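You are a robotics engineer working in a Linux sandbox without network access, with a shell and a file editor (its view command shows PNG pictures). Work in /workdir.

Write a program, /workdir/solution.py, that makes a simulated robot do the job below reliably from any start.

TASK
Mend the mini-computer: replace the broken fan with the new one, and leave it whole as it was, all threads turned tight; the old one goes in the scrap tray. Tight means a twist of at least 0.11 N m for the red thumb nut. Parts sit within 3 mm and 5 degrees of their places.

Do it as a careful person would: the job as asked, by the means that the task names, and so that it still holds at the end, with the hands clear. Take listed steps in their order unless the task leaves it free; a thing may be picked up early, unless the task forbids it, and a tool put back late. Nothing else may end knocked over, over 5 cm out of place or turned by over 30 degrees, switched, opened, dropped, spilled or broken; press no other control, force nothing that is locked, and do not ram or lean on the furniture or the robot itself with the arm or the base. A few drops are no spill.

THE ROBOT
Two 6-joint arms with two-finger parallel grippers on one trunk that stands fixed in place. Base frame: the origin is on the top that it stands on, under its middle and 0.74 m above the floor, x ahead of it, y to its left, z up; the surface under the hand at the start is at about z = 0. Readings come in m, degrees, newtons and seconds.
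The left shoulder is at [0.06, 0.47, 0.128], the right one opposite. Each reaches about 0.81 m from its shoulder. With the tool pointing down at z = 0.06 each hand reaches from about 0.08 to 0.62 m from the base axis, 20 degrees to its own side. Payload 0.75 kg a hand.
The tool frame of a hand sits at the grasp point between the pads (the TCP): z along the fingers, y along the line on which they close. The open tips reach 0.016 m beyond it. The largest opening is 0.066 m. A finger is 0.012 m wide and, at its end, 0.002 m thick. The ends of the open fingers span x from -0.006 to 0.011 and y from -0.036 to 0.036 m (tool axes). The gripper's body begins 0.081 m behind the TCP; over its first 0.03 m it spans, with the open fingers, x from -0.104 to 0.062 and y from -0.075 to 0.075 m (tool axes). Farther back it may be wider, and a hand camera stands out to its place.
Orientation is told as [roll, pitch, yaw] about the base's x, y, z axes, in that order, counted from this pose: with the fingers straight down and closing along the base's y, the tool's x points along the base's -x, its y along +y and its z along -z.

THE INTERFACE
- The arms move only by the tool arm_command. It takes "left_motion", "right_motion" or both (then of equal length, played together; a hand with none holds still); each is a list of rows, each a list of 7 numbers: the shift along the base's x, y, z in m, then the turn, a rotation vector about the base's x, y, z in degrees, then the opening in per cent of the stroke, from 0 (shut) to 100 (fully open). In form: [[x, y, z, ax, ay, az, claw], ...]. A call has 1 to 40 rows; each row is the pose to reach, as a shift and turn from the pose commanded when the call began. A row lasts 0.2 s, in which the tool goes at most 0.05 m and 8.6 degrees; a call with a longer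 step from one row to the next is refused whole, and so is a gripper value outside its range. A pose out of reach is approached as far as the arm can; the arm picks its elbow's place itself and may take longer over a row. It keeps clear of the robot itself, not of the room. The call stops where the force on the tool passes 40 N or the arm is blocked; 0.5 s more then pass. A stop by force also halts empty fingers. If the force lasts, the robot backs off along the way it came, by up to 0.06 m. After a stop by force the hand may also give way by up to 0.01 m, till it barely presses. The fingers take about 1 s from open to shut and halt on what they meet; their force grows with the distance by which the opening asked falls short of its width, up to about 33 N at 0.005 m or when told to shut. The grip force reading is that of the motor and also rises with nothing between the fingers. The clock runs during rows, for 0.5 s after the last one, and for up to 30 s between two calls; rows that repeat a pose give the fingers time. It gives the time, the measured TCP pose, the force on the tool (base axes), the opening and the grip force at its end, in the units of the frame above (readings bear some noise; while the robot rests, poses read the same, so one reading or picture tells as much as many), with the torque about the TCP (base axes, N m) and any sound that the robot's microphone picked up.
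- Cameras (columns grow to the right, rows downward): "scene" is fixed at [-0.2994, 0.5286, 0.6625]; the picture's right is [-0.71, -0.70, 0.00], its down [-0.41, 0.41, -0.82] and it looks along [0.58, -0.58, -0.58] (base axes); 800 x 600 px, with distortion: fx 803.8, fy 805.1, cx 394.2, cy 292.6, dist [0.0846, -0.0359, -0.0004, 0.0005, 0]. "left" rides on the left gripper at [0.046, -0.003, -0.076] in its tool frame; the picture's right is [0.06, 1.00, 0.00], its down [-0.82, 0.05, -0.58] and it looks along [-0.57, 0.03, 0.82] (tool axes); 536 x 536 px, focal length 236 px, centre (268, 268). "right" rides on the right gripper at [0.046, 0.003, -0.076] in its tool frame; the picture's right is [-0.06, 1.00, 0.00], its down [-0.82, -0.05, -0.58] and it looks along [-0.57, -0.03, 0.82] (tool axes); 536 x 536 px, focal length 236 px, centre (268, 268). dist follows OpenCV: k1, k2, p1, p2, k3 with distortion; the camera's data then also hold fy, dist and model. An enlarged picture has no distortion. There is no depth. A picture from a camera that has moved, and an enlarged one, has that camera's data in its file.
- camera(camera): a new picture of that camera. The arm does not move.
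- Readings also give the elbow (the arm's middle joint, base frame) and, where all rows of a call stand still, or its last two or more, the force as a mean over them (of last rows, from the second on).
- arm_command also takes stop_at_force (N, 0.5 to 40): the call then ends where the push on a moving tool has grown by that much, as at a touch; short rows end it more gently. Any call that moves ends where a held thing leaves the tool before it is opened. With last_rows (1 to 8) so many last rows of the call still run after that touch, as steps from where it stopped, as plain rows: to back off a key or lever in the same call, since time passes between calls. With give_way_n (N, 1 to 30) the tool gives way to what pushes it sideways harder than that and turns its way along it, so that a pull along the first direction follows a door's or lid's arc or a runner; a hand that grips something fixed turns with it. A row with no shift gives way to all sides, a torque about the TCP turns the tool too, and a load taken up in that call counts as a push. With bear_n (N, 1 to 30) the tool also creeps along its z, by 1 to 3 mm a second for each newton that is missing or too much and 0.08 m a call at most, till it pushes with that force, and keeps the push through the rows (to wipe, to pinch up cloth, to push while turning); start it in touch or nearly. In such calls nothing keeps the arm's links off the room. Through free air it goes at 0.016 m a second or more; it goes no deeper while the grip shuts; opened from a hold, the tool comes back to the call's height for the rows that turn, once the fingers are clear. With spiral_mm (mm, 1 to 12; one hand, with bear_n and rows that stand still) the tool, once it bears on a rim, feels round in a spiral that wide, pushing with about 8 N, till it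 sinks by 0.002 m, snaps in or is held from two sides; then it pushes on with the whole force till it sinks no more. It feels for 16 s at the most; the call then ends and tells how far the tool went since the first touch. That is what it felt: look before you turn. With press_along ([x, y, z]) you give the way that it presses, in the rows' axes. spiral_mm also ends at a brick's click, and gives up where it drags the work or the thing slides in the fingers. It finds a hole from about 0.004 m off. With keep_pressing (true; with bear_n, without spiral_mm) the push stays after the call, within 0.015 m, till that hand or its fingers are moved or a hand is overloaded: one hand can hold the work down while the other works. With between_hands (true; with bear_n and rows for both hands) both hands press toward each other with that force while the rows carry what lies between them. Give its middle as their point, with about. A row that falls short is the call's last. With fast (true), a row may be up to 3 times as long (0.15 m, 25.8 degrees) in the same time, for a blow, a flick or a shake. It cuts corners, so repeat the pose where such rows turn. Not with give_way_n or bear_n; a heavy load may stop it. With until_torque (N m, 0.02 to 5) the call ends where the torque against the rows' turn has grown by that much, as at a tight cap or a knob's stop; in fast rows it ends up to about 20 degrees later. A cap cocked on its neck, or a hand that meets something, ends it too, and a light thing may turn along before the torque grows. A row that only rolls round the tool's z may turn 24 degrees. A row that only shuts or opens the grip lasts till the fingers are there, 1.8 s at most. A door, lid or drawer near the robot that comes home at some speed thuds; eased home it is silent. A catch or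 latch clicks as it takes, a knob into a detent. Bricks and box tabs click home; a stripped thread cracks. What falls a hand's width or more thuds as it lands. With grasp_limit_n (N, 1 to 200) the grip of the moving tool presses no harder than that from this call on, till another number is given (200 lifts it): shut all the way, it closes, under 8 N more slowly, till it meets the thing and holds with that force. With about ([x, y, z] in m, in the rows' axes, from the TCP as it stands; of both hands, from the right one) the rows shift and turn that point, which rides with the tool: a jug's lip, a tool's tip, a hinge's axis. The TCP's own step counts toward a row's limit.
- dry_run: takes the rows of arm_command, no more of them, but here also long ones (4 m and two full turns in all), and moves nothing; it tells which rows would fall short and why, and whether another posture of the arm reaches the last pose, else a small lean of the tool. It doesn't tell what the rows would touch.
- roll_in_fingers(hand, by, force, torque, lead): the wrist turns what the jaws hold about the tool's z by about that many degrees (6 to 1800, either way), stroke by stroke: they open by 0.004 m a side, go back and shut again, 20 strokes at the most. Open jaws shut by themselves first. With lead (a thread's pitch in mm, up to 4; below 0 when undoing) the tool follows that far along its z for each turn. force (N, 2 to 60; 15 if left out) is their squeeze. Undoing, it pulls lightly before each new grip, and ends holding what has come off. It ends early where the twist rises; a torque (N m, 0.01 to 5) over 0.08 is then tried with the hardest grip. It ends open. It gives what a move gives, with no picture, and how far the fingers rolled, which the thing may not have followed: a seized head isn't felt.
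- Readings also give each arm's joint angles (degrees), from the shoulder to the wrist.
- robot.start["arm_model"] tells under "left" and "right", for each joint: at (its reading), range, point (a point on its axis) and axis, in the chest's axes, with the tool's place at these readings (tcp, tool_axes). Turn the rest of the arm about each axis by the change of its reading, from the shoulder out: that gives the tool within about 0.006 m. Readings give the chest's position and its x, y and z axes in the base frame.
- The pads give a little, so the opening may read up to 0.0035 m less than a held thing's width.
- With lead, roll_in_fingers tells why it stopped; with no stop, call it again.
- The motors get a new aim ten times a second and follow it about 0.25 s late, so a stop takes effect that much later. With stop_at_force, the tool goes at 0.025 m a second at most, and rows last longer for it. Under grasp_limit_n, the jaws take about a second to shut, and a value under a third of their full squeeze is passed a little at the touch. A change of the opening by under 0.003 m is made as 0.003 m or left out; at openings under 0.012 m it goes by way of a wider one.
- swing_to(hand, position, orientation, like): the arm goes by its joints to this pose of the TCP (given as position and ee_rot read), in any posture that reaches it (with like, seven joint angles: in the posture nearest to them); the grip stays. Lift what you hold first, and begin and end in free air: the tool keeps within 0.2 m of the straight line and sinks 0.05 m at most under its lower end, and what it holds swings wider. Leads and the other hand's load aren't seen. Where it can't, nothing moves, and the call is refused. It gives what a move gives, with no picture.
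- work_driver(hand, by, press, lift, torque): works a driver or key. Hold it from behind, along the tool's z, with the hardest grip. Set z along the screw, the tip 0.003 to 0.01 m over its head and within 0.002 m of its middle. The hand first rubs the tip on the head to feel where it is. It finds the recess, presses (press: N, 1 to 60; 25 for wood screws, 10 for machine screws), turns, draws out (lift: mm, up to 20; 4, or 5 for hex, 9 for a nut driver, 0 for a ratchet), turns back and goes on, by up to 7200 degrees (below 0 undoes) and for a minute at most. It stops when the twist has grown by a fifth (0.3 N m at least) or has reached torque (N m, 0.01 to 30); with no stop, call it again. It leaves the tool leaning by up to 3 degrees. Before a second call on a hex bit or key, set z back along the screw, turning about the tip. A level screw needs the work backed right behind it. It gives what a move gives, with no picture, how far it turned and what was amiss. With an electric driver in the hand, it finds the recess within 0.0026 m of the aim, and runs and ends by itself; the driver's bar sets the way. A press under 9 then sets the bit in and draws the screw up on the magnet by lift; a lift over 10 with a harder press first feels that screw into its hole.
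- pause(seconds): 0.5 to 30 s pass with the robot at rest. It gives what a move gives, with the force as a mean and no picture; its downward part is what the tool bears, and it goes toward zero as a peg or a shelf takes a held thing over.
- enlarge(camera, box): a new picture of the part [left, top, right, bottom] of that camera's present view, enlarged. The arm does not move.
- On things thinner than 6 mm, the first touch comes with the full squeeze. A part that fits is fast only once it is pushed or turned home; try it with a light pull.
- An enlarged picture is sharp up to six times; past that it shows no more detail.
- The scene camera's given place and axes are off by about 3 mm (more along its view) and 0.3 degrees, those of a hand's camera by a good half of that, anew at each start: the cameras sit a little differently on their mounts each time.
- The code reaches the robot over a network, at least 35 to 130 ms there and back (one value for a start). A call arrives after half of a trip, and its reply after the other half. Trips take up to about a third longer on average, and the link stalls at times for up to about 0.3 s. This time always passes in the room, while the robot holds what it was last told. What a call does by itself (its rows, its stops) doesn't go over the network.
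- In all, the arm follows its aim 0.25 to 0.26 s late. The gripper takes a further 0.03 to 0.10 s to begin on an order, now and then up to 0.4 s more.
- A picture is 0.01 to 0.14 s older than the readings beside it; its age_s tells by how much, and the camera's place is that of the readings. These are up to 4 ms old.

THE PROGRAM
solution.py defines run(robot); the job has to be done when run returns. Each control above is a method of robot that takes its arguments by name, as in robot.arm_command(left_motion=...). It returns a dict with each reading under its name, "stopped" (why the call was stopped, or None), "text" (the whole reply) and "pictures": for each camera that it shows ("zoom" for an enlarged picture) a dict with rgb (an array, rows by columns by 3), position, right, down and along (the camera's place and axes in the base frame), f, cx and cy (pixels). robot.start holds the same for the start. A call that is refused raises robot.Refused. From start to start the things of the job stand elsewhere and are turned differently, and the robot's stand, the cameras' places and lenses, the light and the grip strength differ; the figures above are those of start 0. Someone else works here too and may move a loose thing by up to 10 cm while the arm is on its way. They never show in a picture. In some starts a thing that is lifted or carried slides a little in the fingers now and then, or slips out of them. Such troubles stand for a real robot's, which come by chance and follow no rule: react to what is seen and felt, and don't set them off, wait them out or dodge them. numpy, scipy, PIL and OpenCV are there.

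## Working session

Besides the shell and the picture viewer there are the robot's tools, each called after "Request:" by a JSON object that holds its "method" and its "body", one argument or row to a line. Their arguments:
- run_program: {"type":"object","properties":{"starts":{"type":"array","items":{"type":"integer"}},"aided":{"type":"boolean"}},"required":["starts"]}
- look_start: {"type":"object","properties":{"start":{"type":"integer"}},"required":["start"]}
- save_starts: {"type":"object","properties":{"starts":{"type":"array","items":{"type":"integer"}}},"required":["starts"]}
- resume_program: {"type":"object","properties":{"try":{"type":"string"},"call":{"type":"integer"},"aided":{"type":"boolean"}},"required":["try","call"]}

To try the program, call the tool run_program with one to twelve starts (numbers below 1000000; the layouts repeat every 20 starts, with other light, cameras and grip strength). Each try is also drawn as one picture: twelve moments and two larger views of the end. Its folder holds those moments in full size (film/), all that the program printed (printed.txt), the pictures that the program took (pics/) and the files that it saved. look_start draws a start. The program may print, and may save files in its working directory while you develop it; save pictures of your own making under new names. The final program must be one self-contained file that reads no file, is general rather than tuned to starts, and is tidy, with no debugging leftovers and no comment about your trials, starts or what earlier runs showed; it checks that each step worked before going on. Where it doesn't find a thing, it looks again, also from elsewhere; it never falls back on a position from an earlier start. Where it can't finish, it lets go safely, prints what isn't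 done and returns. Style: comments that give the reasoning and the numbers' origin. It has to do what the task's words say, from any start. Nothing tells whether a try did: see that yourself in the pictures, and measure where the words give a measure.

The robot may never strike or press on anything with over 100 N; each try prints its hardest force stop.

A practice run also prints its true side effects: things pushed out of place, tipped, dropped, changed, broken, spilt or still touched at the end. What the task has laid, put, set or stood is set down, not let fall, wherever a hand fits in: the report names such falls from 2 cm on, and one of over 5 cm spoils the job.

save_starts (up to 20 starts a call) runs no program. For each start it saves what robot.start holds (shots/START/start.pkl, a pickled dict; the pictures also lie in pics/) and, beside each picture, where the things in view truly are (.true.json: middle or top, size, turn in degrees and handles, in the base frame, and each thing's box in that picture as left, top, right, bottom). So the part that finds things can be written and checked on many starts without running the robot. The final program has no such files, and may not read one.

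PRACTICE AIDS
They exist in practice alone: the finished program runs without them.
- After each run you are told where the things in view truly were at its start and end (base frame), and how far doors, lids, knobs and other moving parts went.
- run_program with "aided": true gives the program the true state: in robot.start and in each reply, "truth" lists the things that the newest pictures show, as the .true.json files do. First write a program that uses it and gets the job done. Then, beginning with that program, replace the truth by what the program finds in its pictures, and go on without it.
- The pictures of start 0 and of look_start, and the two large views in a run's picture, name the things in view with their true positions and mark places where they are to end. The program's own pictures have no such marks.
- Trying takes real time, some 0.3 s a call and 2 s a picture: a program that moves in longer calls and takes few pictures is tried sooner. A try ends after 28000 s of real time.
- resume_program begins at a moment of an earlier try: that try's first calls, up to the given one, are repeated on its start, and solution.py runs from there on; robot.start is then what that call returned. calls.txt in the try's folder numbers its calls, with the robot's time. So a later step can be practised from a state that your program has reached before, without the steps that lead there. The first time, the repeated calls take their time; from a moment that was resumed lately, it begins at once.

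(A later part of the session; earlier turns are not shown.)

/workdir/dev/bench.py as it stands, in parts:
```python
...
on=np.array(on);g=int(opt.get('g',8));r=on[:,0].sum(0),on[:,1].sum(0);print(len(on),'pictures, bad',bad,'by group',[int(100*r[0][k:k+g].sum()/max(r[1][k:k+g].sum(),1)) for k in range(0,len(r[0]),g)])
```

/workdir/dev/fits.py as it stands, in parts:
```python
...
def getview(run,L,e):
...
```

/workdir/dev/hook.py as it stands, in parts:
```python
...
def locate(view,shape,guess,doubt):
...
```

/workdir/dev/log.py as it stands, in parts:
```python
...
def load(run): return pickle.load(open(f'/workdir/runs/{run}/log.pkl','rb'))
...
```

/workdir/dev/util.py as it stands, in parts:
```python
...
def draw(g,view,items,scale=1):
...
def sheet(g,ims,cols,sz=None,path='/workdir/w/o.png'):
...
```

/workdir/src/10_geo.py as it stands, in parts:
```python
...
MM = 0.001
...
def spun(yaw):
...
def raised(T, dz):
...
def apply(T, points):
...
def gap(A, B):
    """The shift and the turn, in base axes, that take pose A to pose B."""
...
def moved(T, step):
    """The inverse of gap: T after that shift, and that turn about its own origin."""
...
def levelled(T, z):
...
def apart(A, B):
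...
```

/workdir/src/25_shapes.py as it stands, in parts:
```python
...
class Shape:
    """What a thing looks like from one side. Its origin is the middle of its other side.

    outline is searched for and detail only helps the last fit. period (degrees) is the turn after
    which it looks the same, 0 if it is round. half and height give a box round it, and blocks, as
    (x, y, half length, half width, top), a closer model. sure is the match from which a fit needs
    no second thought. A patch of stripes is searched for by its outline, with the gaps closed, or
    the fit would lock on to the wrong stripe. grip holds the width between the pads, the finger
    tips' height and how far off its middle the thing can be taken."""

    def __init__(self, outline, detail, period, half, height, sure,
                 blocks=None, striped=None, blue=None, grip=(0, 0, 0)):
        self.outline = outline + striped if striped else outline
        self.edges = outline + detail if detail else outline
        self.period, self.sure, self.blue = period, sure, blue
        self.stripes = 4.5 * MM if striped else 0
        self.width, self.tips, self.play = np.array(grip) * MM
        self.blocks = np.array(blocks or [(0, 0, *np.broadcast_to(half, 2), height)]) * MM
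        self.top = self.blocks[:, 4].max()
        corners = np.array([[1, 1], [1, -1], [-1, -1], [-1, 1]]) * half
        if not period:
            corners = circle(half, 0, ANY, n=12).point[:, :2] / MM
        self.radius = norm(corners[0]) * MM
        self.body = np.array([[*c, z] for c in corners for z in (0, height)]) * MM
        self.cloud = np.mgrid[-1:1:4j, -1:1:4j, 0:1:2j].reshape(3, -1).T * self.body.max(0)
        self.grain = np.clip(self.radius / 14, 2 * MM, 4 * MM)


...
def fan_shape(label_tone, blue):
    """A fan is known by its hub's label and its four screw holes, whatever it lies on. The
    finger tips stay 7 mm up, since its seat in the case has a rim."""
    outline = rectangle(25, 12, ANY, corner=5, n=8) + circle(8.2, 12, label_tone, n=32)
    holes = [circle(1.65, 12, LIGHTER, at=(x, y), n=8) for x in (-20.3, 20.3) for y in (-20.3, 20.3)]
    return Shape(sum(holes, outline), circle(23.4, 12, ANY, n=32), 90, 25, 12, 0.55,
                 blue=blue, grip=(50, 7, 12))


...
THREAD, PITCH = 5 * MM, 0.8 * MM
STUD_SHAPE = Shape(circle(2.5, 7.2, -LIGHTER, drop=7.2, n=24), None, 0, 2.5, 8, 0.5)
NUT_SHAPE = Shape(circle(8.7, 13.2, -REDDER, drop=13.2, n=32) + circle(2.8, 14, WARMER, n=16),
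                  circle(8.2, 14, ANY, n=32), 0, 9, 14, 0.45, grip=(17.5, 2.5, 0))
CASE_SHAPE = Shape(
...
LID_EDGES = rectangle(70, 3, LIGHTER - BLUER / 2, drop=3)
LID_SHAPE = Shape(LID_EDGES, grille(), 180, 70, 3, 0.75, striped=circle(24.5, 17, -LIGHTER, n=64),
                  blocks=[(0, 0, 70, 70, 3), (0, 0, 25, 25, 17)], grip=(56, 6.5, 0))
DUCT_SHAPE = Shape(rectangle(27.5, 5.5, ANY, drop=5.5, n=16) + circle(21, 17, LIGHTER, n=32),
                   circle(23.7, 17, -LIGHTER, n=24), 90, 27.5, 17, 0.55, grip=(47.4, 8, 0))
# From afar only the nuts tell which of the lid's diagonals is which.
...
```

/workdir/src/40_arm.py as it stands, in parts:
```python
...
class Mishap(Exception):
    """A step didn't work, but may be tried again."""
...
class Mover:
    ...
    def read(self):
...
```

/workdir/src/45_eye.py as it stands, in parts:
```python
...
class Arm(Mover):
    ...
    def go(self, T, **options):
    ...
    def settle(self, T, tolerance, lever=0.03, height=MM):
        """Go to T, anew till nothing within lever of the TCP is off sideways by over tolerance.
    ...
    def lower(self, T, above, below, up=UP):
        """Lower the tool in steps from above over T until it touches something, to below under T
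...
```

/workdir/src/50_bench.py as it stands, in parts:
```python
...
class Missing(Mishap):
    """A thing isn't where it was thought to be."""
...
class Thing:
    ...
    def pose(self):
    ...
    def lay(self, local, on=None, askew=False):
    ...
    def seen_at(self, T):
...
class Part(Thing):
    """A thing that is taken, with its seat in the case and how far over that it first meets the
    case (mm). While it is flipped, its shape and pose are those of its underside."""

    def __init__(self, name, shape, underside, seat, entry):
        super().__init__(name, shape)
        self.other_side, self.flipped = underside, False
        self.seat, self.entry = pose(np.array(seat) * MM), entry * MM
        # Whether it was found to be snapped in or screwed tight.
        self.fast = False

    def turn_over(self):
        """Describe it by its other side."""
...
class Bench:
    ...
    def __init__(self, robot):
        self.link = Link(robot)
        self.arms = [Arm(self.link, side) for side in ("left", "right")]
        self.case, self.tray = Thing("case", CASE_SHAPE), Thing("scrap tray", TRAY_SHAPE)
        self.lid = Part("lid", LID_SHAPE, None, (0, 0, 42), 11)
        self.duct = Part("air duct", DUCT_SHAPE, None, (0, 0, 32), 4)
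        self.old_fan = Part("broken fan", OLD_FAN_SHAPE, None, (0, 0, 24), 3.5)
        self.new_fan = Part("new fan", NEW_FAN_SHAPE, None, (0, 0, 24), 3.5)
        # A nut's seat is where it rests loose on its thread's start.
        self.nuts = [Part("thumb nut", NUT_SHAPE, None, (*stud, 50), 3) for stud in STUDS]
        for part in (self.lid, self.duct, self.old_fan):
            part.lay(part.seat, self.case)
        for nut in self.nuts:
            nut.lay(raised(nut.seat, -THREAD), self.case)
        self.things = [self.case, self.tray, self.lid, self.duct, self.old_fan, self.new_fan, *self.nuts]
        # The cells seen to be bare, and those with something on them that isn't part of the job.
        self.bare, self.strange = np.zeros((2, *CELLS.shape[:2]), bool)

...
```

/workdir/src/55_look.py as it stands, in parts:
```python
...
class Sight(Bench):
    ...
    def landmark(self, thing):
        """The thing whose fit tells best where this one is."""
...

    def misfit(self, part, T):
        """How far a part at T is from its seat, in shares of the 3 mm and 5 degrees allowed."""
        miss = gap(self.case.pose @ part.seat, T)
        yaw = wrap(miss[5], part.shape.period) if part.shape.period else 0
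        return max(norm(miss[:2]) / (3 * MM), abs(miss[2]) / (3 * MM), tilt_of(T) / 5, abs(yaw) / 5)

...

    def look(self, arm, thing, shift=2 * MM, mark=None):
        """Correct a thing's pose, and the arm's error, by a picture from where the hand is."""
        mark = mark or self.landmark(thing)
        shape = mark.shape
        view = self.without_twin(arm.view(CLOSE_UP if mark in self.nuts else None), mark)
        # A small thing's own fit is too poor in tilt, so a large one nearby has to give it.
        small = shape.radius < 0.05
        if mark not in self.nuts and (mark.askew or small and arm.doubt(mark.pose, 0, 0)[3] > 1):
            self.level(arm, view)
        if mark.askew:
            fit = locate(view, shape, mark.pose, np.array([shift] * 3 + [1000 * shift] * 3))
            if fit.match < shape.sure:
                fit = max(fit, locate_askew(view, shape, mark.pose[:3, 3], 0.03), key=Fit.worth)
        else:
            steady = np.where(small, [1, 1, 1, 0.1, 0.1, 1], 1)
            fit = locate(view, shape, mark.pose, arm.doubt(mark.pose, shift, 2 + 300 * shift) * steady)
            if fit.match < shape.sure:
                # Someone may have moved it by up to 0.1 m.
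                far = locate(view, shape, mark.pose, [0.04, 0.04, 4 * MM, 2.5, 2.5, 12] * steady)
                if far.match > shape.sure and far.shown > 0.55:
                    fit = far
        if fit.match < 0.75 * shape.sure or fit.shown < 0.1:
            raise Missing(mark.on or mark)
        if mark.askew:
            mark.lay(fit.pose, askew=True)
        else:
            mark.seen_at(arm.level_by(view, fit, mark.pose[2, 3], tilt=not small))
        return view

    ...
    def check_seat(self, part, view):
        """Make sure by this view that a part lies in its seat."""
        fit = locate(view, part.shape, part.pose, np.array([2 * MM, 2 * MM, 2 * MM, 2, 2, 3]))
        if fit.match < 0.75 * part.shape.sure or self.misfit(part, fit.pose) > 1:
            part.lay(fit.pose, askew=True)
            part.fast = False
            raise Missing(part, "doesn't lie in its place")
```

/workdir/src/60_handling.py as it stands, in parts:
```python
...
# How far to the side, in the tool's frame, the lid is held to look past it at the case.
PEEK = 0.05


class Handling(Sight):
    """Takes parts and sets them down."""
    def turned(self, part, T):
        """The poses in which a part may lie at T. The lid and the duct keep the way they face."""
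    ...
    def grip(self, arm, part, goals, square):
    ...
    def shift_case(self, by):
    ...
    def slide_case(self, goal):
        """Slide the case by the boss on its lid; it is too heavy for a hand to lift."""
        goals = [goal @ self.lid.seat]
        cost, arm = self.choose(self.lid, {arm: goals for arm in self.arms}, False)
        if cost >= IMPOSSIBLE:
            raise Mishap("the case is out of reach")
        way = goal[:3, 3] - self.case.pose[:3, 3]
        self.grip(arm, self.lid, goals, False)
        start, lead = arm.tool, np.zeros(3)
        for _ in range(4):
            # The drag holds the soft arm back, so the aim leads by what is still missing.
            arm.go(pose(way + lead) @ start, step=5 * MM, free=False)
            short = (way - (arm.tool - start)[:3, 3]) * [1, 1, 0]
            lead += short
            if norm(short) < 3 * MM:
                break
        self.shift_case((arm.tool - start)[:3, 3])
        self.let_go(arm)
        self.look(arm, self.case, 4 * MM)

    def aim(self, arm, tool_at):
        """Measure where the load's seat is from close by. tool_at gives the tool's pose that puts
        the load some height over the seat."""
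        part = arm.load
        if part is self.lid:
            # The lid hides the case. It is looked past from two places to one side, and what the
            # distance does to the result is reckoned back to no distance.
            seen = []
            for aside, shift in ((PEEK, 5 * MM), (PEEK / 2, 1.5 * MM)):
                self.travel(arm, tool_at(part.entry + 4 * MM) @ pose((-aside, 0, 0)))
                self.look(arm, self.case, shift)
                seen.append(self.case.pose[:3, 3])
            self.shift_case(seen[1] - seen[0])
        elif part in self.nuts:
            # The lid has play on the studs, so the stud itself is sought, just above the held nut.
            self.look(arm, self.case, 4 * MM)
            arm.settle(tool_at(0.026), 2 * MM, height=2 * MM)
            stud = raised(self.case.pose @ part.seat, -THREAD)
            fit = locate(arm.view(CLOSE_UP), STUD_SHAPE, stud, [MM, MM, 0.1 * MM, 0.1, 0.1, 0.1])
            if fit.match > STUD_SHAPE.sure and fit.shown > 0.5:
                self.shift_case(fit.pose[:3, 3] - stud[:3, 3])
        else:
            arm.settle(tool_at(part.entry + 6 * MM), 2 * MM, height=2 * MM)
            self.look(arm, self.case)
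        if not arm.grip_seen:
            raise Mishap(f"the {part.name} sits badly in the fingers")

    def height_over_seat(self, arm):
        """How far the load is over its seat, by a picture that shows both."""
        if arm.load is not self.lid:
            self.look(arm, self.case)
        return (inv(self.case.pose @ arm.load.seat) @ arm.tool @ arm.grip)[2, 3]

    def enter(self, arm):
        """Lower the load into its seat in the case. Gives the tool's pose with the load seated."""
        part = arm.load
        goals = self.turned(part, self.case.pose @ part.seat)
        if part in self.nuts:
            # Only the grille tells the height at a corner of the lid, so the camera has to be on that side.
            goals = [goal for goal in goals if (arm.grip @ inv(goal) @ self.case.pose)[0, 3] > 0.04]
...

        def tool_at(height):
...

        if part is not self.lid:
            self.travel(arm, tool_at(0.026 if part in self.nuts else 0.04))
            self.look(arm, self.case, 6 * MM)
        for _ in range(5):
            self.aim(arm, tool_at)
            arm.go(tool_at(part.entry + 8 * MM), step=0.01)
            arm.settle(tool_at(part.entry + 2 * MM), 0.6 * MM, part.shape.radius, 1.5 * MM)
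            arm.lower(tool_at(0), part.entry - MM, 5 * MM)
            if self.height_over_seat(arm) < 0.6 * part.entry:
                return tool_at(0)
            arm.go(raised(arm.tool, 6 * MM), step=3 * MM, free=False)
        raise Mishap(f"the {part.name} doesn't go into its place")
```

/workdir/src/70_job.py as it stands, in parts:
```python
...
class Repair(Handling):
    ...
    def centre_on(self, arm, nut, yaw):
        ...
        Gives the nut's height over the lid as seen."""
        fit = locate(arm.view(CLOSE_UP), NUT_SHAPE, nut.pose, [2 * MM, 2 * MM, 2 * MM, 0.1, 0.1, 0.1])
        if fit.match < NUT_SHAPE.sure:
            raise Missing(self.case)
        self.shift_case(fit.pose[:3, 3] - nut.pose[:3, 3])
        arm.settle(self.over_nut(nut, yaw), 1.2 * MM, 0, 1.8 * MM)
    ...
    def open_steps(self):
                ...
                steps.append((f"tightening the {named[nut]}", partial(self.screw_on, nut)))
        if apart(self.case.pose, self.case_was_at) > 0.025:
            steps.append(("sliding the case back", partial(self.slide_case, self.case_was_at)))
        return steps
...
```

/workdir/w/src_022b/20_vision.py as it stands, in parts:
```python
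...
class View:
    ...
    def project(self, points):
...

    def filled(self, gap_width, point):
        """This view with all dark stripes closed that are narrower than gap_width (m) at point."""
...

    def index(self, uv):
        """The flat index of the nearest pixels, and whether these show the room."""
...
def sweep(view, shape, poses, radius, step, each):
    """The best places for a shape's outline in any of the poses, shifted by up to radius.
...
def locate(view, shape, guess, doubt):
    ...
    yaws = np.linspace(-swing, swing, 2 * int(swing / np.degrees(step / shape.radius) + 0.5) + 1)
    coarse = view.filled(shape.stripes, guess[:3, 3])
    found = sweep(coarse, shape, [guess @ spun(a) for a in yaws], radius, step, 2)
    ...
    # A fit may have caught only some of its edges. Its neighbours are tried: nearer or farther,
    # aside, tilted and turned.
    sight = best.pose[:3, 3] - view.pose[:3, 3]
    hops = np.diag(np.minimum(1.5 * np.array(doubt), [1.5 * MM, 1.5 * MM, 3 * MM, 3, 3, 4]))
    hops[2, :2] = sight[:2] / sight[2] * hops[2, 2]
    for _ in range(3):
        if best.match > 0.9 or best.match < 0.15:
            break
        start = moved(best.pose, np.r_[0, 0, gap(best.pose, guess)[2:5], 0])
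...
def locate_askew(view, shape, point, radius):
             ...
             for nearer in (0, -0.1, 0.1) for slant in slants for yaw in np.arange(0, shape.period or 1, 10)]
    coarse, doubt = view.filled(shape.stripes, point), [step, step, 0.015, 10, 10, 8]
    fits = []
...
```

View /workdir/w/o.png

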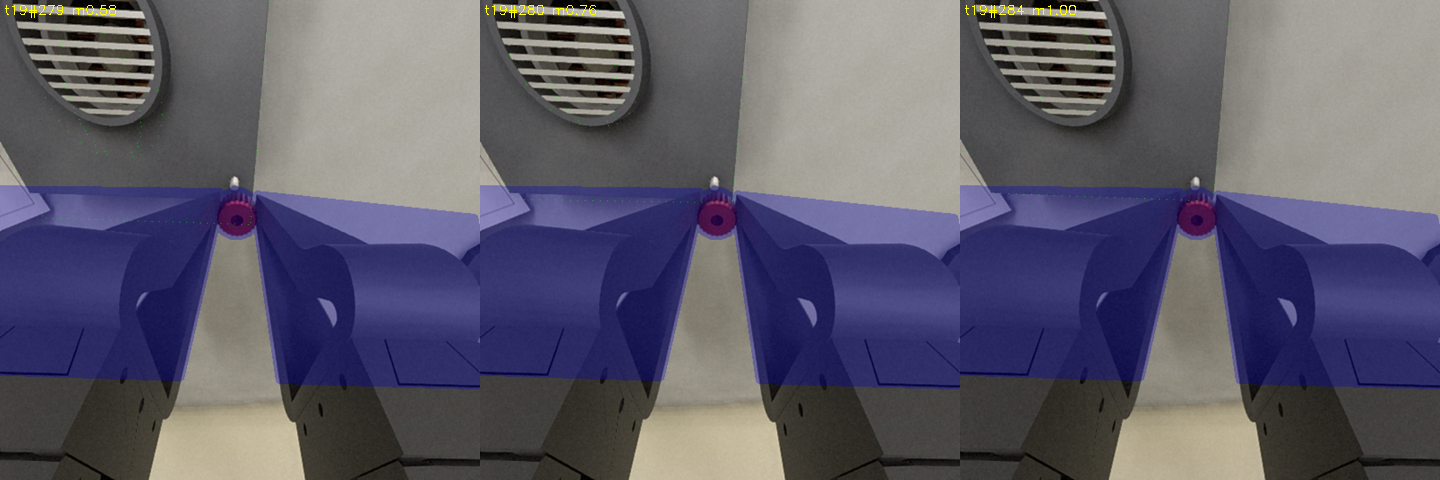

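```bash
cd /workdir; python3 - <<'E'
p='src/20_vision.py';s=open(p).read()
old=s[s.index('    def filled(self'):s.index('    def index(self')]
new='''    def filled(self, shape, T):
        """This view with the dark gaps closed between the stripes of a shape at about T."""
        if not shape.stripes:
            return self
        middle, beside = self.project(apply(T, [(0, 0, shape.top), (shape.stripes, 0, shape.top)]))
        view, size = copy.copy(self), 2 * int(min(norm(beside - middle), 40) / 2) + 3
        view.smooth = cv2.morphologyEx(self.smooth, cv2.MORPH_CLOSE,
                                       cv2.getStructuringElement(cv2.MORPH_ELLIPSE, (size, size)))
        view.blurred = {}
        return view

'''
s=s.replace(old,new)
s=s.replace("coarse = view.filled(shape.stripes, guess[:3, 3])","coarse = view.filled(shape, guess)")
s=s.replace("coarse, doubt = view.filled(shape.stripes, point), [step","coarse, doubt = view.filled(shape, facing), [step")
open(p,'w').write(s)
E
time python3 dev/bench.py LID 024 023_start0 022_start6 -w=enter -k=2 -q=1 2>&1 | tail -40
```

```text
024_start19 #283 run/enter/aim/look m0.62-> 0.62 0.60 0.74 s0.41 err [13.5  8.9  0. ] dz -0.1 0.5s
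024_start19 #306 ght_over_seat/look m0.47-> 0.47 0.42 0.27 s0.26 err [0.  0.5 9.9] dz 0.2 0.7s
024_start9 #277 _run/enter/look m0.93-> 0.93 0.96 0.48 s0.40 err [ 0.   0.  11.1] dz -1.5 0.2s
023_start0 #871 /view/inspect_load m0.82-> 0.82 0.82 0.82 s0.68 err [0. 0. 0.] dz 0.0 0.3s
022_start6 #940 cture/inspect_load m0.83-> 0.83 0.83 0.82 s0.68 err [0. 0. 0.] dz 0.0 0.3s
022_start6 #949 cture/inspect_load m0.72-> 0.72 0.71 0.71 s0.68 err [0.  0.  0.1] dz -0.0 0.3s
27 pictures, bad 4 by group [98, 73, 78, 100, 96, 73, 85, 100, 91, 54, 73, 96, 100, 100, 100, 100, 97, 96, 98, 97, 94, 95, 90, 90]
real	0m23.875s
user	0m23.055s
sys	0m1.008s
```

```bash
cd /workdir; cat > w/fl.py <<'E'
import sys;sys.path.insert(0,'/workdir/dev')
from fits import *
ims=[]
for run,i in (('024_start19',279),('024_start9',277)):
    L=load(run);e=L[i];v,n=getview(run,L,e);c=v.filled(LID_SHAPE,e['guess']);f=locate(v,LID_SHAPE,e['guess'],e['doubt']);print(e['doubt'],f.match,gap(e['guess'],f.pose)*1e3)
    doubt=e['doubt'];shape=LID_SHAPE;guess=e['guess']
    radius, swing = 3 * max(doubt[:2]), min(3 * doubt[5], shape.period / 2)
    step = np.clip(radius / 40, shape.grain, 1.7 * shape.grain)
    yaws = np.linspace(-swing, swing, 2 * int(swing / np.degrees(step / shape.radius) + 0.5) + 1)
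    for s,T in sweep(c, shape, [guess @ spun(a) for a in yaws], radius, step, 6): print('   %.2f'%s,gap(guess,T)*[1e3,1e3,1e3,1,1,1])
    c.data=dict(c.data,rgb=(c.smooth-12).clip(0,255).astype(np.uint8));ims.append(draw(G,c,[(LID_SHAPE.outline,e['guess'])],2)[:560,:700])
sheet(G,ims,2)
E
python3 w/fl.py
```

```text
[0.01 0.01 0.   0.68 0.68 3.8 ] 1.0 [   3.06    1.51   -1.31  210.62   21.68 1298.02]
   0.33 [4.   4.   0.   0.   0.   4.56]
   0.22 [ 4.   -8.    0.    0.    0.    6.84]
   0.20 [ 4.   16.    0.    0.    0.    2.28]
   0.16 [ -4.   -16.     0.     0.     0.    -4.56]
   0.16 [-8.    0.    0.    0.    0.   -6.84]
   0.15 [16.  -4.   0.   0.   0.  11.4]
[0.01 0.01 0.   0.63 0.63 3.8 ] 0.9324324324324325 [  3.41   0.8   -1.47 560.41 322.23 471.3 ]
   0.33 [4.   4.   0.   0.   0.   4.56]
   0.22 [-4. -4.  0.  0.  0.  0.]
   0.17 [ 8.  -8.   0.   0.   0.  11.4]
   0.17 [-16.   -12.     0.     0.     0.    -4.56]
   0.16 [ 8.   16.    0.    0.    0.   -4.56]
   0.16 [16.   8.   0.   0.   0.  11.4]
```

View /workdir/w/o.png

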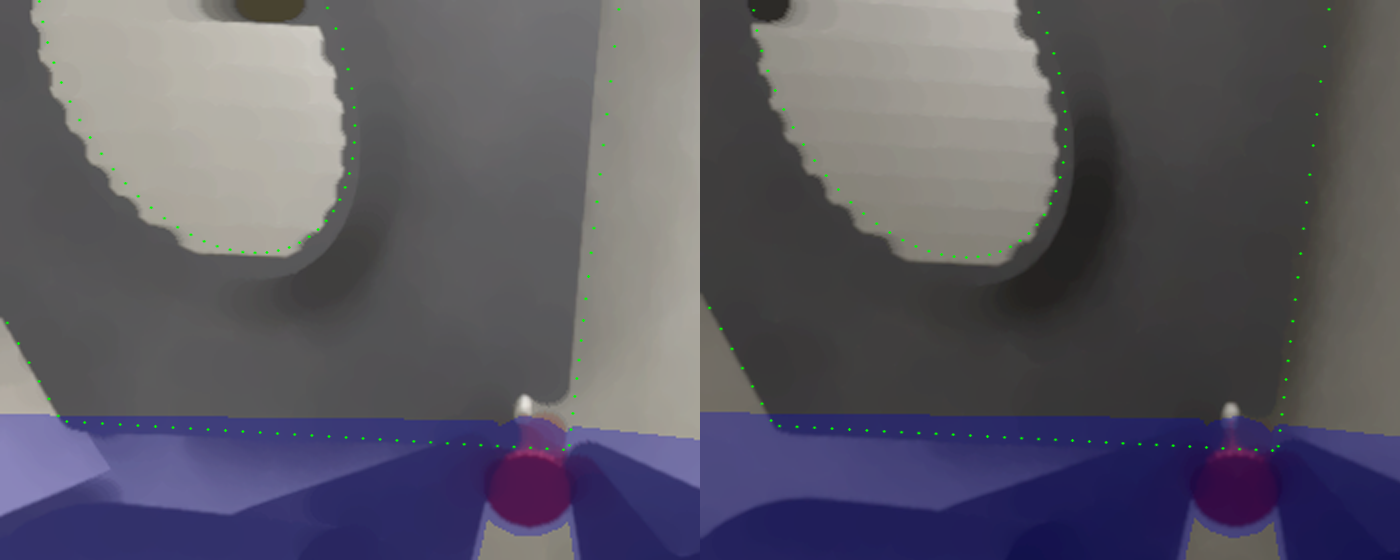

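```bash
cd /workdir; python3 - <<'E'
p='src/20_vision.py';s=open(p).read()
s=s.replace('''    # aside, tilted and turned.
''','''    # aside, tilted, turned, and one stripe on.
''')
s=s.replace('''    hops[2, :2] = sight[:2] / sight[2] * hops[2, 2]
''','''    hops[2, :2] = sight[:2] / sight[2] * hops[2, 2]
    if shape.stripes:
        hops = np.vstack([hops, np.r_[shape.stripes * best.pose[:3, 0], 0, 0, 0]])
''')
open(p,'w').write(s)
E
time python3 dev/bench.py LID 024 023 022_start6 022_start1 -w=enter/look -k=5 -q=1 2>&1 | tail -40;  time python3 dev/bench.py LID 023 022_start1 -w=/look -k=1 -q=1 -m=0.9 2>&1 | tail -60
```

```text
024_start9 #277 _run/enter/look m0.93-> 0.93 0.93 0.93 0.96 0.48 0.59 s0.40 err [ 0.   0.1  0.1  0.  11.1  6.4] dz -1.5 0.3s
023_start18 #1051 crew_on/enter/look m0.88-> 0.84 0.94 0.92 0.94 0.82 0.94 s0.35 err [0.3 0.1 0.  0.2 0.3 0. ] dz -0.0 0.5s
11 pictures, bad 2 by group [100, 100, 100, 100, 88, 87, 96, 100, 100, 79, 100, 100, 100, 100, 92, 100, 100, 96, 98, 100, 100, 98, 100, 100]
023_start0 #871 /view/inspect_load m0.82-> 0.82 0.82 s0.68 err [0. 0.] dz 0.0 0.3s
023_start13 #1067 /view/inspect_load m0.81-> 0.81 0.81 s0.67 err [0. 0.] dz -0.0 0.4s
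023_start18 #977 /view/inspect_load m0.83-> 0.83 0.83 s0.68 err [0. 0.] dz -0.0 0.5s
023_start18 #986 /view/inspect_load m0.79-> 0.79 0.79 s0.68 err [0. 0.] dz -0.0 0.3s
023_start18 #1051 crew_on/enter/look m0.88-> 0.84 0.86 s0.34 err [0. 0.] dz -0.0 0.5s
023_start4 #2157 /view/inspect_load m0.81-> 0.81 0.81 s0.69 err [0. 0.] dz -0.0 0.5s
023_start4 #2167 /view/inspect_load m0.78-> 0.78 0.78 s0.69 err [0. 0.] dz -0.0 0.6s
022_start1 #834 cture/inspect_load m0.80-> 0.80 0.80 s0.68 err [0. 0.] dz 0.0 0.4s
022_start1 #843 cture/inspect_load m0.79-> 0.79 0.79 s0.68 err [0. 0.] dz -0.0 0.4s
022_start11 #990 cture/inspect_load m0.69-> 0.69 0.69 s0.68 err [0. 0.] dz -0.0 0.4s
022_start11 #1000 cture/inspect_load m0.66-> 0.66 0.64 s0.68 err [0.  0.5] dz 0.0 0.4s
022_start11 #1069 cture/inspect_load m0.83-> 0.83 0.83 s0.68 err [0. 0.] dz -0.0 0.4s
022_start11 #1079 cture/inspect_load m0.80-> 0.80 0.80 s0.68 err [0. 0.] dz 0.0 0.4s
022_start11 #1105 cture/inspect_load m0.83-> 0.83 0.83 s0.68 err [0. 0.] dz 0.0 0.4s
022_start11 #1115 cture/inspect_load m0.81-> 0.81 0.81 s0.68 err [0. 0.] dz -0.0 0.4s
022_start19 #896 cture/inspect_load m0.84-> 0.83 0.84 s0.69 err [0. 0.] dz -0.0 0.4s
022_start19 #905 cture/inspect_load m0.80-> 0.80 0.80 s0.69 err [0. 0.] dz -0.0 0.5s
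022_start19 #1218 nter/overlook/look m0.84-> 0.84 0.84 s0.77 err [0.  0.1] dz -0.1 0.4s
46 pictures, bad 0 by group [81, 48, 57, 87, 82, 50, 71, 98, 85, 65, 89, 62, 83, 76, 98, 98, 98, 97, 96, 97, 97, 97, 97, 100]
real	0m19.548s
user	0m18.790s
sys	0m0.952s

real	0m41.355s
user	0m40.300s
sys	0m1.238s
```

```bash
cd /workdir; cat > w/hist.py <<'E'
import sys;sys.path.insert(0,'/workdir/dev')
from log import *
from collections import defaultdict
D=defaultdict(list)
for run in [d.split('/')[-1] for r in sys.argv[1:] for d in sorted(glob.glob(f'/workdir/runs/{r}*'))]:
    L=load(run);seen={}
    for i,e in enumerate(L):
        if e['kind']=='fit':
            w=e['where'].split('/');w=w[-1] if w[-1]!='look' else 'look'
            k=(e['shape'][:-6],w,e['pic'])
            if k not in seen or e['match']>seen[k][0]: seen[k]=(e['match'],run[:3]+'_'+run[9:]+'#%d'%i)
    for k,v in seen.items(): D[k[:2]].append(v)
for k in sorted(D):
    v=sorted(D[k]);m=np.array([a for a,b in v]);print(k,len(v),'q5/50 %.2f %.2f'%tuple(np.percentile(m,[5,50])),' '.join('%.2f(%s)'%x for x in v[:5]))
E
python3 w/hist.py 022 023_start0 023_start13 023_start4 024| cut -c1-220
```

```text
('CASE', 'level') 20 q5/50 0.00 0.74 0.00(023_0#672) 0.00(023_13#877) 0.00(023_13#883) 0.33(023_4#1066) 0.53(023_13#808)
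('CASE', 'lift') 27 q5/50 0.71 0.83 0.58(023_13#605) 0.69(022_18#735) 0.74(022_2#677) 0.74(022_18#666) 0.77(023_0#623)
('CASE', 'look') 288 q5/50 0.51 0.83 0.00(022_18#763) 0.00(022_19#650) 0.00(022_8#619) 0.00(022_8#772) 0.00(022_8#778)
('DUCT', 'check_seat') 6 q5/50 0.76 0.87 0.74(023_0#829) 0.83(023_0#821) 0.85(023_4#2117) 0.88(023_13#1018) 0.93(023_13#1026)
('DUCT', 'inspect_load') 74 q5/50 0.69 0.76 0.67(023_13#981) 0.67(023_4#2036) 0.68(023_13#987) 0.68(023_4#2083) 0.70(023_4#582)
('DUCT', 'look') 37 q5/50 0.75 0.86 0.72(022_8#848) 0.74(022_4#748) 0.75(023_13#579) 0.75(023_4#2017) 0.76(022_1#734)
('DUCT', 'misfit') 8 q5/50 0.79 0.89 0.77(022_4#798) 0.83(022_9#928) 0.86(022_1#802) 0.88(022_11#958) 0.89(022_18#917)
('FAR_NEW_FAN', 'find') 24 q5/50 0.50 0.75 0.43(022_2#787) 0.49(022_2#777) 0.54(022_2#771) 0.58(022_13#678) 0.60(022_8#702)
('FAR_OLD_FAN', 'find') 2 q5/50 0.57 0.64 0.56(022_2#691) 0.71(022_8#611)
('LID', 'check_seat') 3 q5/50 0.96 0.99 0.96(023_4#2193) 0.99(023_0#915) 1.00(023_13#1097)
('LID', 'inspect_load') 77 q5/50 0.71 0.96 0.66(022_11#1000) 0.68(022_8#928) 0.69(022_11#990) 0.70(022_8#963) 0.72(022_8#939)
('LID', 'lift') 31 q5/50 0.72 0.99 0.58(023_4#207) 0.71(022_18#288) 0.73(024_9#213) 0.81(022_2#487) 0.89(022_13#207)
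('LID', 'look') 233 q5/50 0.86 0.98 0.66(023_0#1003) 0.76(024_19#280) 0.77(023_0#1259) 0.83(022_9#255) 0.84(022_19#1218)
('LID', 'misfit') 6 q5/50 0.95 0.99 0.93(022_19#931) 0.99(022_8#1006) 0.99(022_9#1009) 1.00(022_1#865) 1.00(022_11#1155)
('NEW_FAN', 'ASKEW') 9 q5/50 0.23 0.50 0.15(023_13#756) 0.34(023_13#714) 0.45(023_13#699) 0.48(023_13#721) 0.50(023_13#728)
('NEW_FAN', 'check_seat') 6 q5/50 0.62 0.79 0.61(023_0#748) 0.66(023_4#1990) 0.77(023_13#949) 0.80(023_4#2006) 0.81(023_0#758)
('NEW_FAN', 'inspect_load') 137 q5/50 0.61 0.73 0.38(022_2#848) 0.56(023_4#1019) 0.58(023_4#927) 0.59(023_4#1819) 0.59(023_4#1214)
('NEW_FAN', 'look') 70 q5/50 0.51 0.70 0.12(023_13#755) 0.34(022_13#689) 0.35(022_8#693) 0.48(022_2#759) 0.55(022_6#758)
('NEW_FAN', 'misfit') 8 q5/50 0.66 0.71 0.66(022_19#794) 0.68(022_8#834) 0.69(022_4#731) 0.70(022_9#845) 0.71(022_6#841)
('NUT', 'centre_on') 793 q5/50 0.70 0.75 0.62(022_6#1205) 0.66(022_11#1231) 0.66(022_11#1237) 0.66(022_11#183) 0.68(022_11#143)
('NUT', 'inspect_load') 195 q5/50 0.72 0.80 0.64(022_4#223) 0.65(022_9#1277) 0.66(022_9#1310) 0.67(023_4#2223) 0.67(023_0#977)
('NUT', 'look') 122 q5/50 0.59 0.69 0.54(022_11#1396) 0.56(023_13#1461) 0.57(022_2#273) 0.57(022_2#296) 0.57(023_4#2628)
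('OLD_FAN', 'inspect_load') 49 q5/50 0.68 0.91 0.66(022_8#655) 0.66(022_8#662) 0.68(022_2#721) 0.68(022_2#729) 0.68(022_2#734)
('OLD_FAN', 'look') 33 q5/50 0.65 0.87 0.61(022_8#632) 0.63(022_8#621) 0.66(022_8#636) 0.67(022_2#702) 0.67(022_2#706)
('SHUT', 'find') 18 q5/50 0.71 0.76 0.70(022_9#14) 0.71(024_9#14) 0.72(022_4#14) 0.72(023_4#14) 0.73(022_17#14)
('STUD', 'aim') 27 q5/50 0.59 0.93 0.17(024_19#291) 0.56(023_0#985) 0.67(023_0#962) 0.67(023_4#2237) 0.67(023_4#2299)
('TRAY', 'find') 18 q5/50 0.85 1.00 0.78(022_17#15) 0.87(022_4#15) 0.88(022_6#15) 0.89(022_19#15) 0.90(024_19#15)
('TRAY', 'level') 10 q5/50 0.00 0.77 0.00(023_13#705) 0.00(023_13#803) 0.00(023_13#809) 0.44(023_13#659) 0.59(023_13#653)
('TRAY', 'look') 40 q5/50 0.00 0.99 0.00(022_13#643) 0.00(022_13#649) 0.00(022_19#670) 0.00(022_6#571) 0.00(022_6#649)
```

```bash
cd /workdir; python3 - <<'E'
def sub(p,*pairs):
    s=open(p).read()
    for a,b in pairs:
        assert s.count(a)==1,(p,a,s.count(a))
        s=s.replace(a,b)
    open(p,'w').write(s)
sub('src/25_shapes.py',
('''    (x, y, half length, half width, top), a closer model. sure is the match from which a fit needs
    no second thought. A patch''','''    (x, y, half length, half width, top), a closer model. sure is the match from which a fit needs
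    no second thought; under least it is taken for chance. A patch'''),
("self.period, self.sure, self.blue = period, sure, blue","self.period, self.sure, self.least, self.blue = period, sure, 0.85 * sure, blue"),
("90, 25, 12, 0.55,\n","90, 25, 12, 0.58,\n"),
("0, 9, 14, 0.45, grip","0, 9, 14, 0.55, grip"),
("180, 70, 3, 0.75, striped","180, 70, 3, 0.8, striped"),
("90, 27.5, 17, 0.55, grip","90, 27.5, 17, 0.62, grip"))
sub('src/50_bench.py',
('''    """A thing that is taken, with its seat in the case and how far over that it first meets the
    case (mm). While it is flipped, its shape and pose are those of its underside."""

    def __init__(self, name, shape, underside, seat, entry):''','''    """A thing that is taken, with its seat in the case, how far over that it first meets the case
    (mm) and how far it is screwed down from there. While it is flipped, its shape and pose are
    those of its underside."""

    def __init__(self, name, shape, underside, seat, entry, thread=0.0):'''),
("self.seat, self.entry = pose(np.array(seat) * MM), entry * MM","self.seat, self.entry, self.thread = pose(np.array(seat) * MM), entry * MM, thread"),
("(*stud, 50), 3) for","(*stud, 50), 3, THREAD) for"))
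sub('src/55_look.py',
('''    def misfit(self, part, T):
        """How far a part at T is from its seat, in shares of the 3 mm and 5 degrees allowed."""
        miss = gap(self.case.pose @ part.seat, T)
''','''    def nearest_seat(self, part, T):
        """The place on its thread that is nearest to a part at T, in the case's frame."""
        return raised(part.seat, np.clip(T[2, 3] - part.seat[2, 3], -part.thread, 0))

    def misfit(self, part, T):
        """How far a part at T is from its seat, in shares of the 3 mm and 5 degrees allowed."""
        miss = gap(self.case.pose @ self.nearest_seat(part, T), T)
'''),
("            part.lay(part.seat, self.case)\n        elif tilt_of","            part.lay(self.nearest_seat(part, T), self.case)\n        elif tilt_of"),
('''                if far.match > shape.sure and far.shown > 0.55:
                    fit = far
        if fit.match < 0.75 * shape.sure or fit.shown < 0.1:
            raise Missing(mark.on or mark)
''','''                if far.shown > 0.3 and far.match > (shape.sure if far.shown > 0.55 else 0.93):
                    fit = far
        if fit.match < shape.least or fit.shown < 0.1:
            self.give_up_on(arm, mark)
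'''),
('''    def look(self, arm, thing''','''    def give_up_on(self, arm, thing):
        """A thing doesn't show in its place. Either it has left the case, or the case has moved."""
        if thing.on is self.case and thing is not self.landmark(self.case):
            before = self.case.pose
            self.look(arm, self.case, 4 * MM)
            if apart(before, self.case.pose) < 8 * MM:
                thing.lay(thing.pose, askew=True)
                thing.fast = False
        raise Missing(thing.on or thing)

    def look(self, arm, thing'''),
('''        if fit.match < 0.75 * part.shape.sure or''','''        if fit.match < part.shape.least or'''))
sub('src/60_handling.py',
('''        way = goal[:3, 3] - self.case.pose[:3, 3]
        self.grip(arm, self.lid, goals, False)
        start, lead = arm.tool, np.zeros(3)
        for _ in range(4):
            # The drag holds the soft arm back, so the aim leads by what is still missing.
            arm.go(pose(way + lead) @ start, step=5 * MM, free=False)
            short = (way - (arm.tool - start)[:3, 3]) * [1, 1, 0]
            lead += short
            if norm(short) < 3 * MM:
                break
        self.shift_case((arm.tool - start)[:3, 3])
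''','''        self.grip(arm, self.lid, goals, False)
        held, lead = inv(self.case.pose) @ arm.tool, np.zeros(6)
        for _ in range(4):
            # The drag holds the soft arm back, so the aim leads by what is still missing.
            arm.go(moved(goal @ held, lead), step=5 * MM, free=False)
            short = gap(arm.tool, goal @ held) * [1, 1, 0, 0, 0, 1]
            lead += short
            if norm(short[:2]) < 3 * MM and abs(short[5]) < 3:
                break
        self.case.seen_at(levelled(arm.tool @ inv(held), 0))
'''),
('''            arm.settle(tool_at(0.026), 2 * MM, height=2 * MM)''','''            arm.settle(tool_at(0.028), 2 * MM, height=2 * MM)'''),
('''            if fit.match > STUD_SHAPE.sure and fit.shown > 0.5:
                self.shift_case(fit.pose[:3, 3] - stud[:3, 3])
''','''            if fit.shown > 0.45:
                if fit.match < STUD_SHAPE.least:
                    raise Missing(self.case)
                self.shift_case(fit.pose[:3, 3] - stud[:3, 3])
'''),
('''        """How far the load is over its seat, by a picture that shows both."""
        if arm.load is not self.lid:
            self.look(arm, self.case)
        return (inv(self.case.pose @ arm.load.seat) @ arm.tool @ arm.grip)[2, 3]
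''','''        """How far the load is over its seat, by a picture that shows both. Depth is what one
        picture tells worst, so the grip as it was measured before counts half."""
        before = arm.grip
        if arm.load is not self.lid:
            self.look(arm, self.case)
        return (inv(self.case.pose @ arm.load.seat) @ arm.tool @ (before + arm.grip) / 2)[2, 3]
'''),
("tool_at(0.026 if part","tool_at(0.028 if part"),
('''        for _ in range(5):
            self.aim(arm, tool_at)
            arm.go(tool_at(part.entry + 8 * MM), step=0.01)
            arm.settle(tool_at(part.entry + 2 * MM), 0.6 * MM, part.shape.radius, 1.5 * MM)
            arm.lower(tool_at(0), part.entry - MM, 5 * MM)
            if self.height_over_seat(arm) < 0.6 * part.entry:
''','''        for nudge in NUDGES:
            self.aim(arm, tool_at)
            self.shift_case(nudge)
            arm.go(tool_at(part.entry + 8 * MM), step=0.01)
            arm.settle(tool_at(part.entry + 2 * MM), 0.6 * MM, part.shape.radius, 1.5 * MM)
            arm.lower(tool_at(0), part.entry - MM, 5 * MM)
            self.shift_case(-nudge)
            if -3 * MM < self.height_over_seat(arm) < 0.6 * part.entry:
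'''),
("            arm.go(raised(arm.tool, 6 * MM), step=3 * MM, free=False)\n        raise Mishap(f\"the {part.name} doesn't go","            arm.go(tool_at(part.entry + 6 * MM), step=3 * MM, free=False)\n        raise Mishap(f\"the {part.name} doesn't go"),
('''PEEK = 0.05
''','''PEEK = 0.05
# The parts go in from about 1.2 mm off. If two tries fail, the aim itself is off, and is varied by that much.
NUDGES = np.array([(0, 0, 0), (0, 0, 0), (1, 0, 0), (-1, 0, 0), (0, 1, 0), (0, -1, 0)]) * 1.2 * MM
'''))
sub('src/70_job.py',
('''        if fit.match < NUT_SHAPE.sure:
            raise Missing(self.case)
''','''        if fit.match < NUT_SHAPE.least:
            self.give_up_on(arm, nut)
'''),
('''        if apart(self.case.pose, self.case_was_at) > 0.025:
''','''        # The task lets a thing end up to 50 mm and 30 degrees from where it was; half is allowed here.
        strayed = gap(self.case_was_at, self.case.pose)
        if norm(strayed[:2]) > 0.025 or abs(strayed[5]) > 15:
'''))
E
cat > dev/sub.py <<'E'
def sub(p,*pairs):
    p='/workdir/src/'+p;s=open(p).read()
    for a,b in pairs:
        assert s.count(a)==1,(p,a,s.count(a))
        s=s.replace(a,b)
    open(p,'w').write(s)
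E
python3 dev/build.py dev/hook.py; python3 dev/log.py 023_start13 404 440 -f | cut -c1-180; python3 - <<'E'
import pickle
L=pickle.load(open('/workdir/runs/023_start13/log.pkl','rb'))
print([(i,e['where'][-30:],round(e['t'])) for i,e in enumerate(L) if e['kind']=='fit' and e['t']>8])
E
```

```text
1893 lines
405 STOP stopped in row 6 (right hand): the held thing left the tool; the commanded pose is now the measured one
   405 MISHAP fit/enter/travel/__init__ ('the new fan slipped out of the fingers',)
   418 fit#697 _s/survey/hunt/level CASE (250.2 -11.9 -1.7 y-73.8 t0.5) d [-0.3, -1.5, -1.7, -0.4, -0.3, -0.2] m0.77 s0.85
   419 fit#699 _s/survey/hunt/ASKEW NEW_FAN (271.0 -36.3 21.3 y0.2 t76.5) d [-7.0, 32.3, 1.3, 73.3, 21.8, 0.2] m0.45 s1.00
   422 fit#704 _s/survey/hunt/level CASE (247.6 -9.7 1.2 y-73.7 t0.3) d [-1.8, 1.1, 1.2, 0.2, 0.2, 0.1] m0.80 s0.59
   422 fit#705 _s/survey/hunt/level TRAY (214.0 185.9 0.0 y-12.3 t0.0) d [0.0, 0.0, 0.0, 0.0, 0.0, 0.0] m0.00 s0.00
   423 fit#707 _s/survey/hunt/ASKEW NEW_FAN (195.4 -72.1 13.7 y26.6 t64.9) d [-82.7, -3.4, -6.3, 3.8, -65.3, 23.7] m0.62 s1.00
   426 fit#712 _s/survey/hunt/level CASE (247.0 -8.7 5.0 y-73.9 t0.8) d [-2.4, 2.1, 5.0, 0.4, 0.7, -0.1] m0.74 s1.00
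   427 fit#714 _s/survey/hunt/ASKEW NEW_FAN (187.8 -17.2 -12.7 y-8.6 t64.5) d [-90.2, 51.5, -32.7, 41.0, -49.9, -7.7] m0.34 s1.00
   430 fit#719 _s/survey/hunt/level CASE (249.0 -11.1 0.9 y-73.5 t0.2) d [0.2, -1.2, 0.9, 0.2, 0.2, 0.4] m0.88 s0.94
   431 fit#721 _s/survey/hunt/ASKEW NEW_FAN (273.7 -56.4 23.1 y53.7 t14.3) d [-4.3, 12.2, 3.1, -4.2, 14.2, 53.4] m0.48 s1.00
   434 fit#726 _s/survey/hunt/level CASE (248.7 -13.4 -2.5 y-73.3 t0.1) d [-0.9, -1.9, -2.5, -0.1, 0.0, 0.2] m0.74 s0.80
   435 fit#728 _s/survey/hunt/ASKEW NEW_FAN (250.9 -61.7 -1.8 y15.0 t44.0) d [-27.2, 6.9, -21.8, -44.1, -1.5, 14.2] m0.50 s1.00
   438 fit#733 _s/survey/hunt/level CASE (247.1 -10.2 0.1 y-73.9 t0.8) d [-1.6, 2.9, 0.1, 0.2, 0.8, -0.6] m0.78 s0.69
   439 fit#735 _s/survey/hunt/ASKEW NEW_FAN (286.6 -55.7 16.8 y16.3 t41.3) d [8.6, 13.0, -3.2, -41.0, -5.7, 15.6] m0.60 s1.00
[(14, 'look_around/_s/survey/find', 29), (15, 'look_around/_s/survey/find', 12), (699, 'recover/_s/survey/hunt/ASKEW', 66), (707, 'recover/_s/survey/hunt/ASKEW', 73), (714, 'recover/_s/survey/hunt/ASKEW', 52), (721, 'recover/_s/survey/hunt/ASKEW', 43), (728, 'recover/_s/survey/hunt/ASKEW', 47), (735, 'recover/_s/survey/hunt/ASKEW', 56), (778, 'recover/_s/survey/hunt/ASKEW', 129), (785, 'recover/_s/survey/hunt/ASKEW', 121)]
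```

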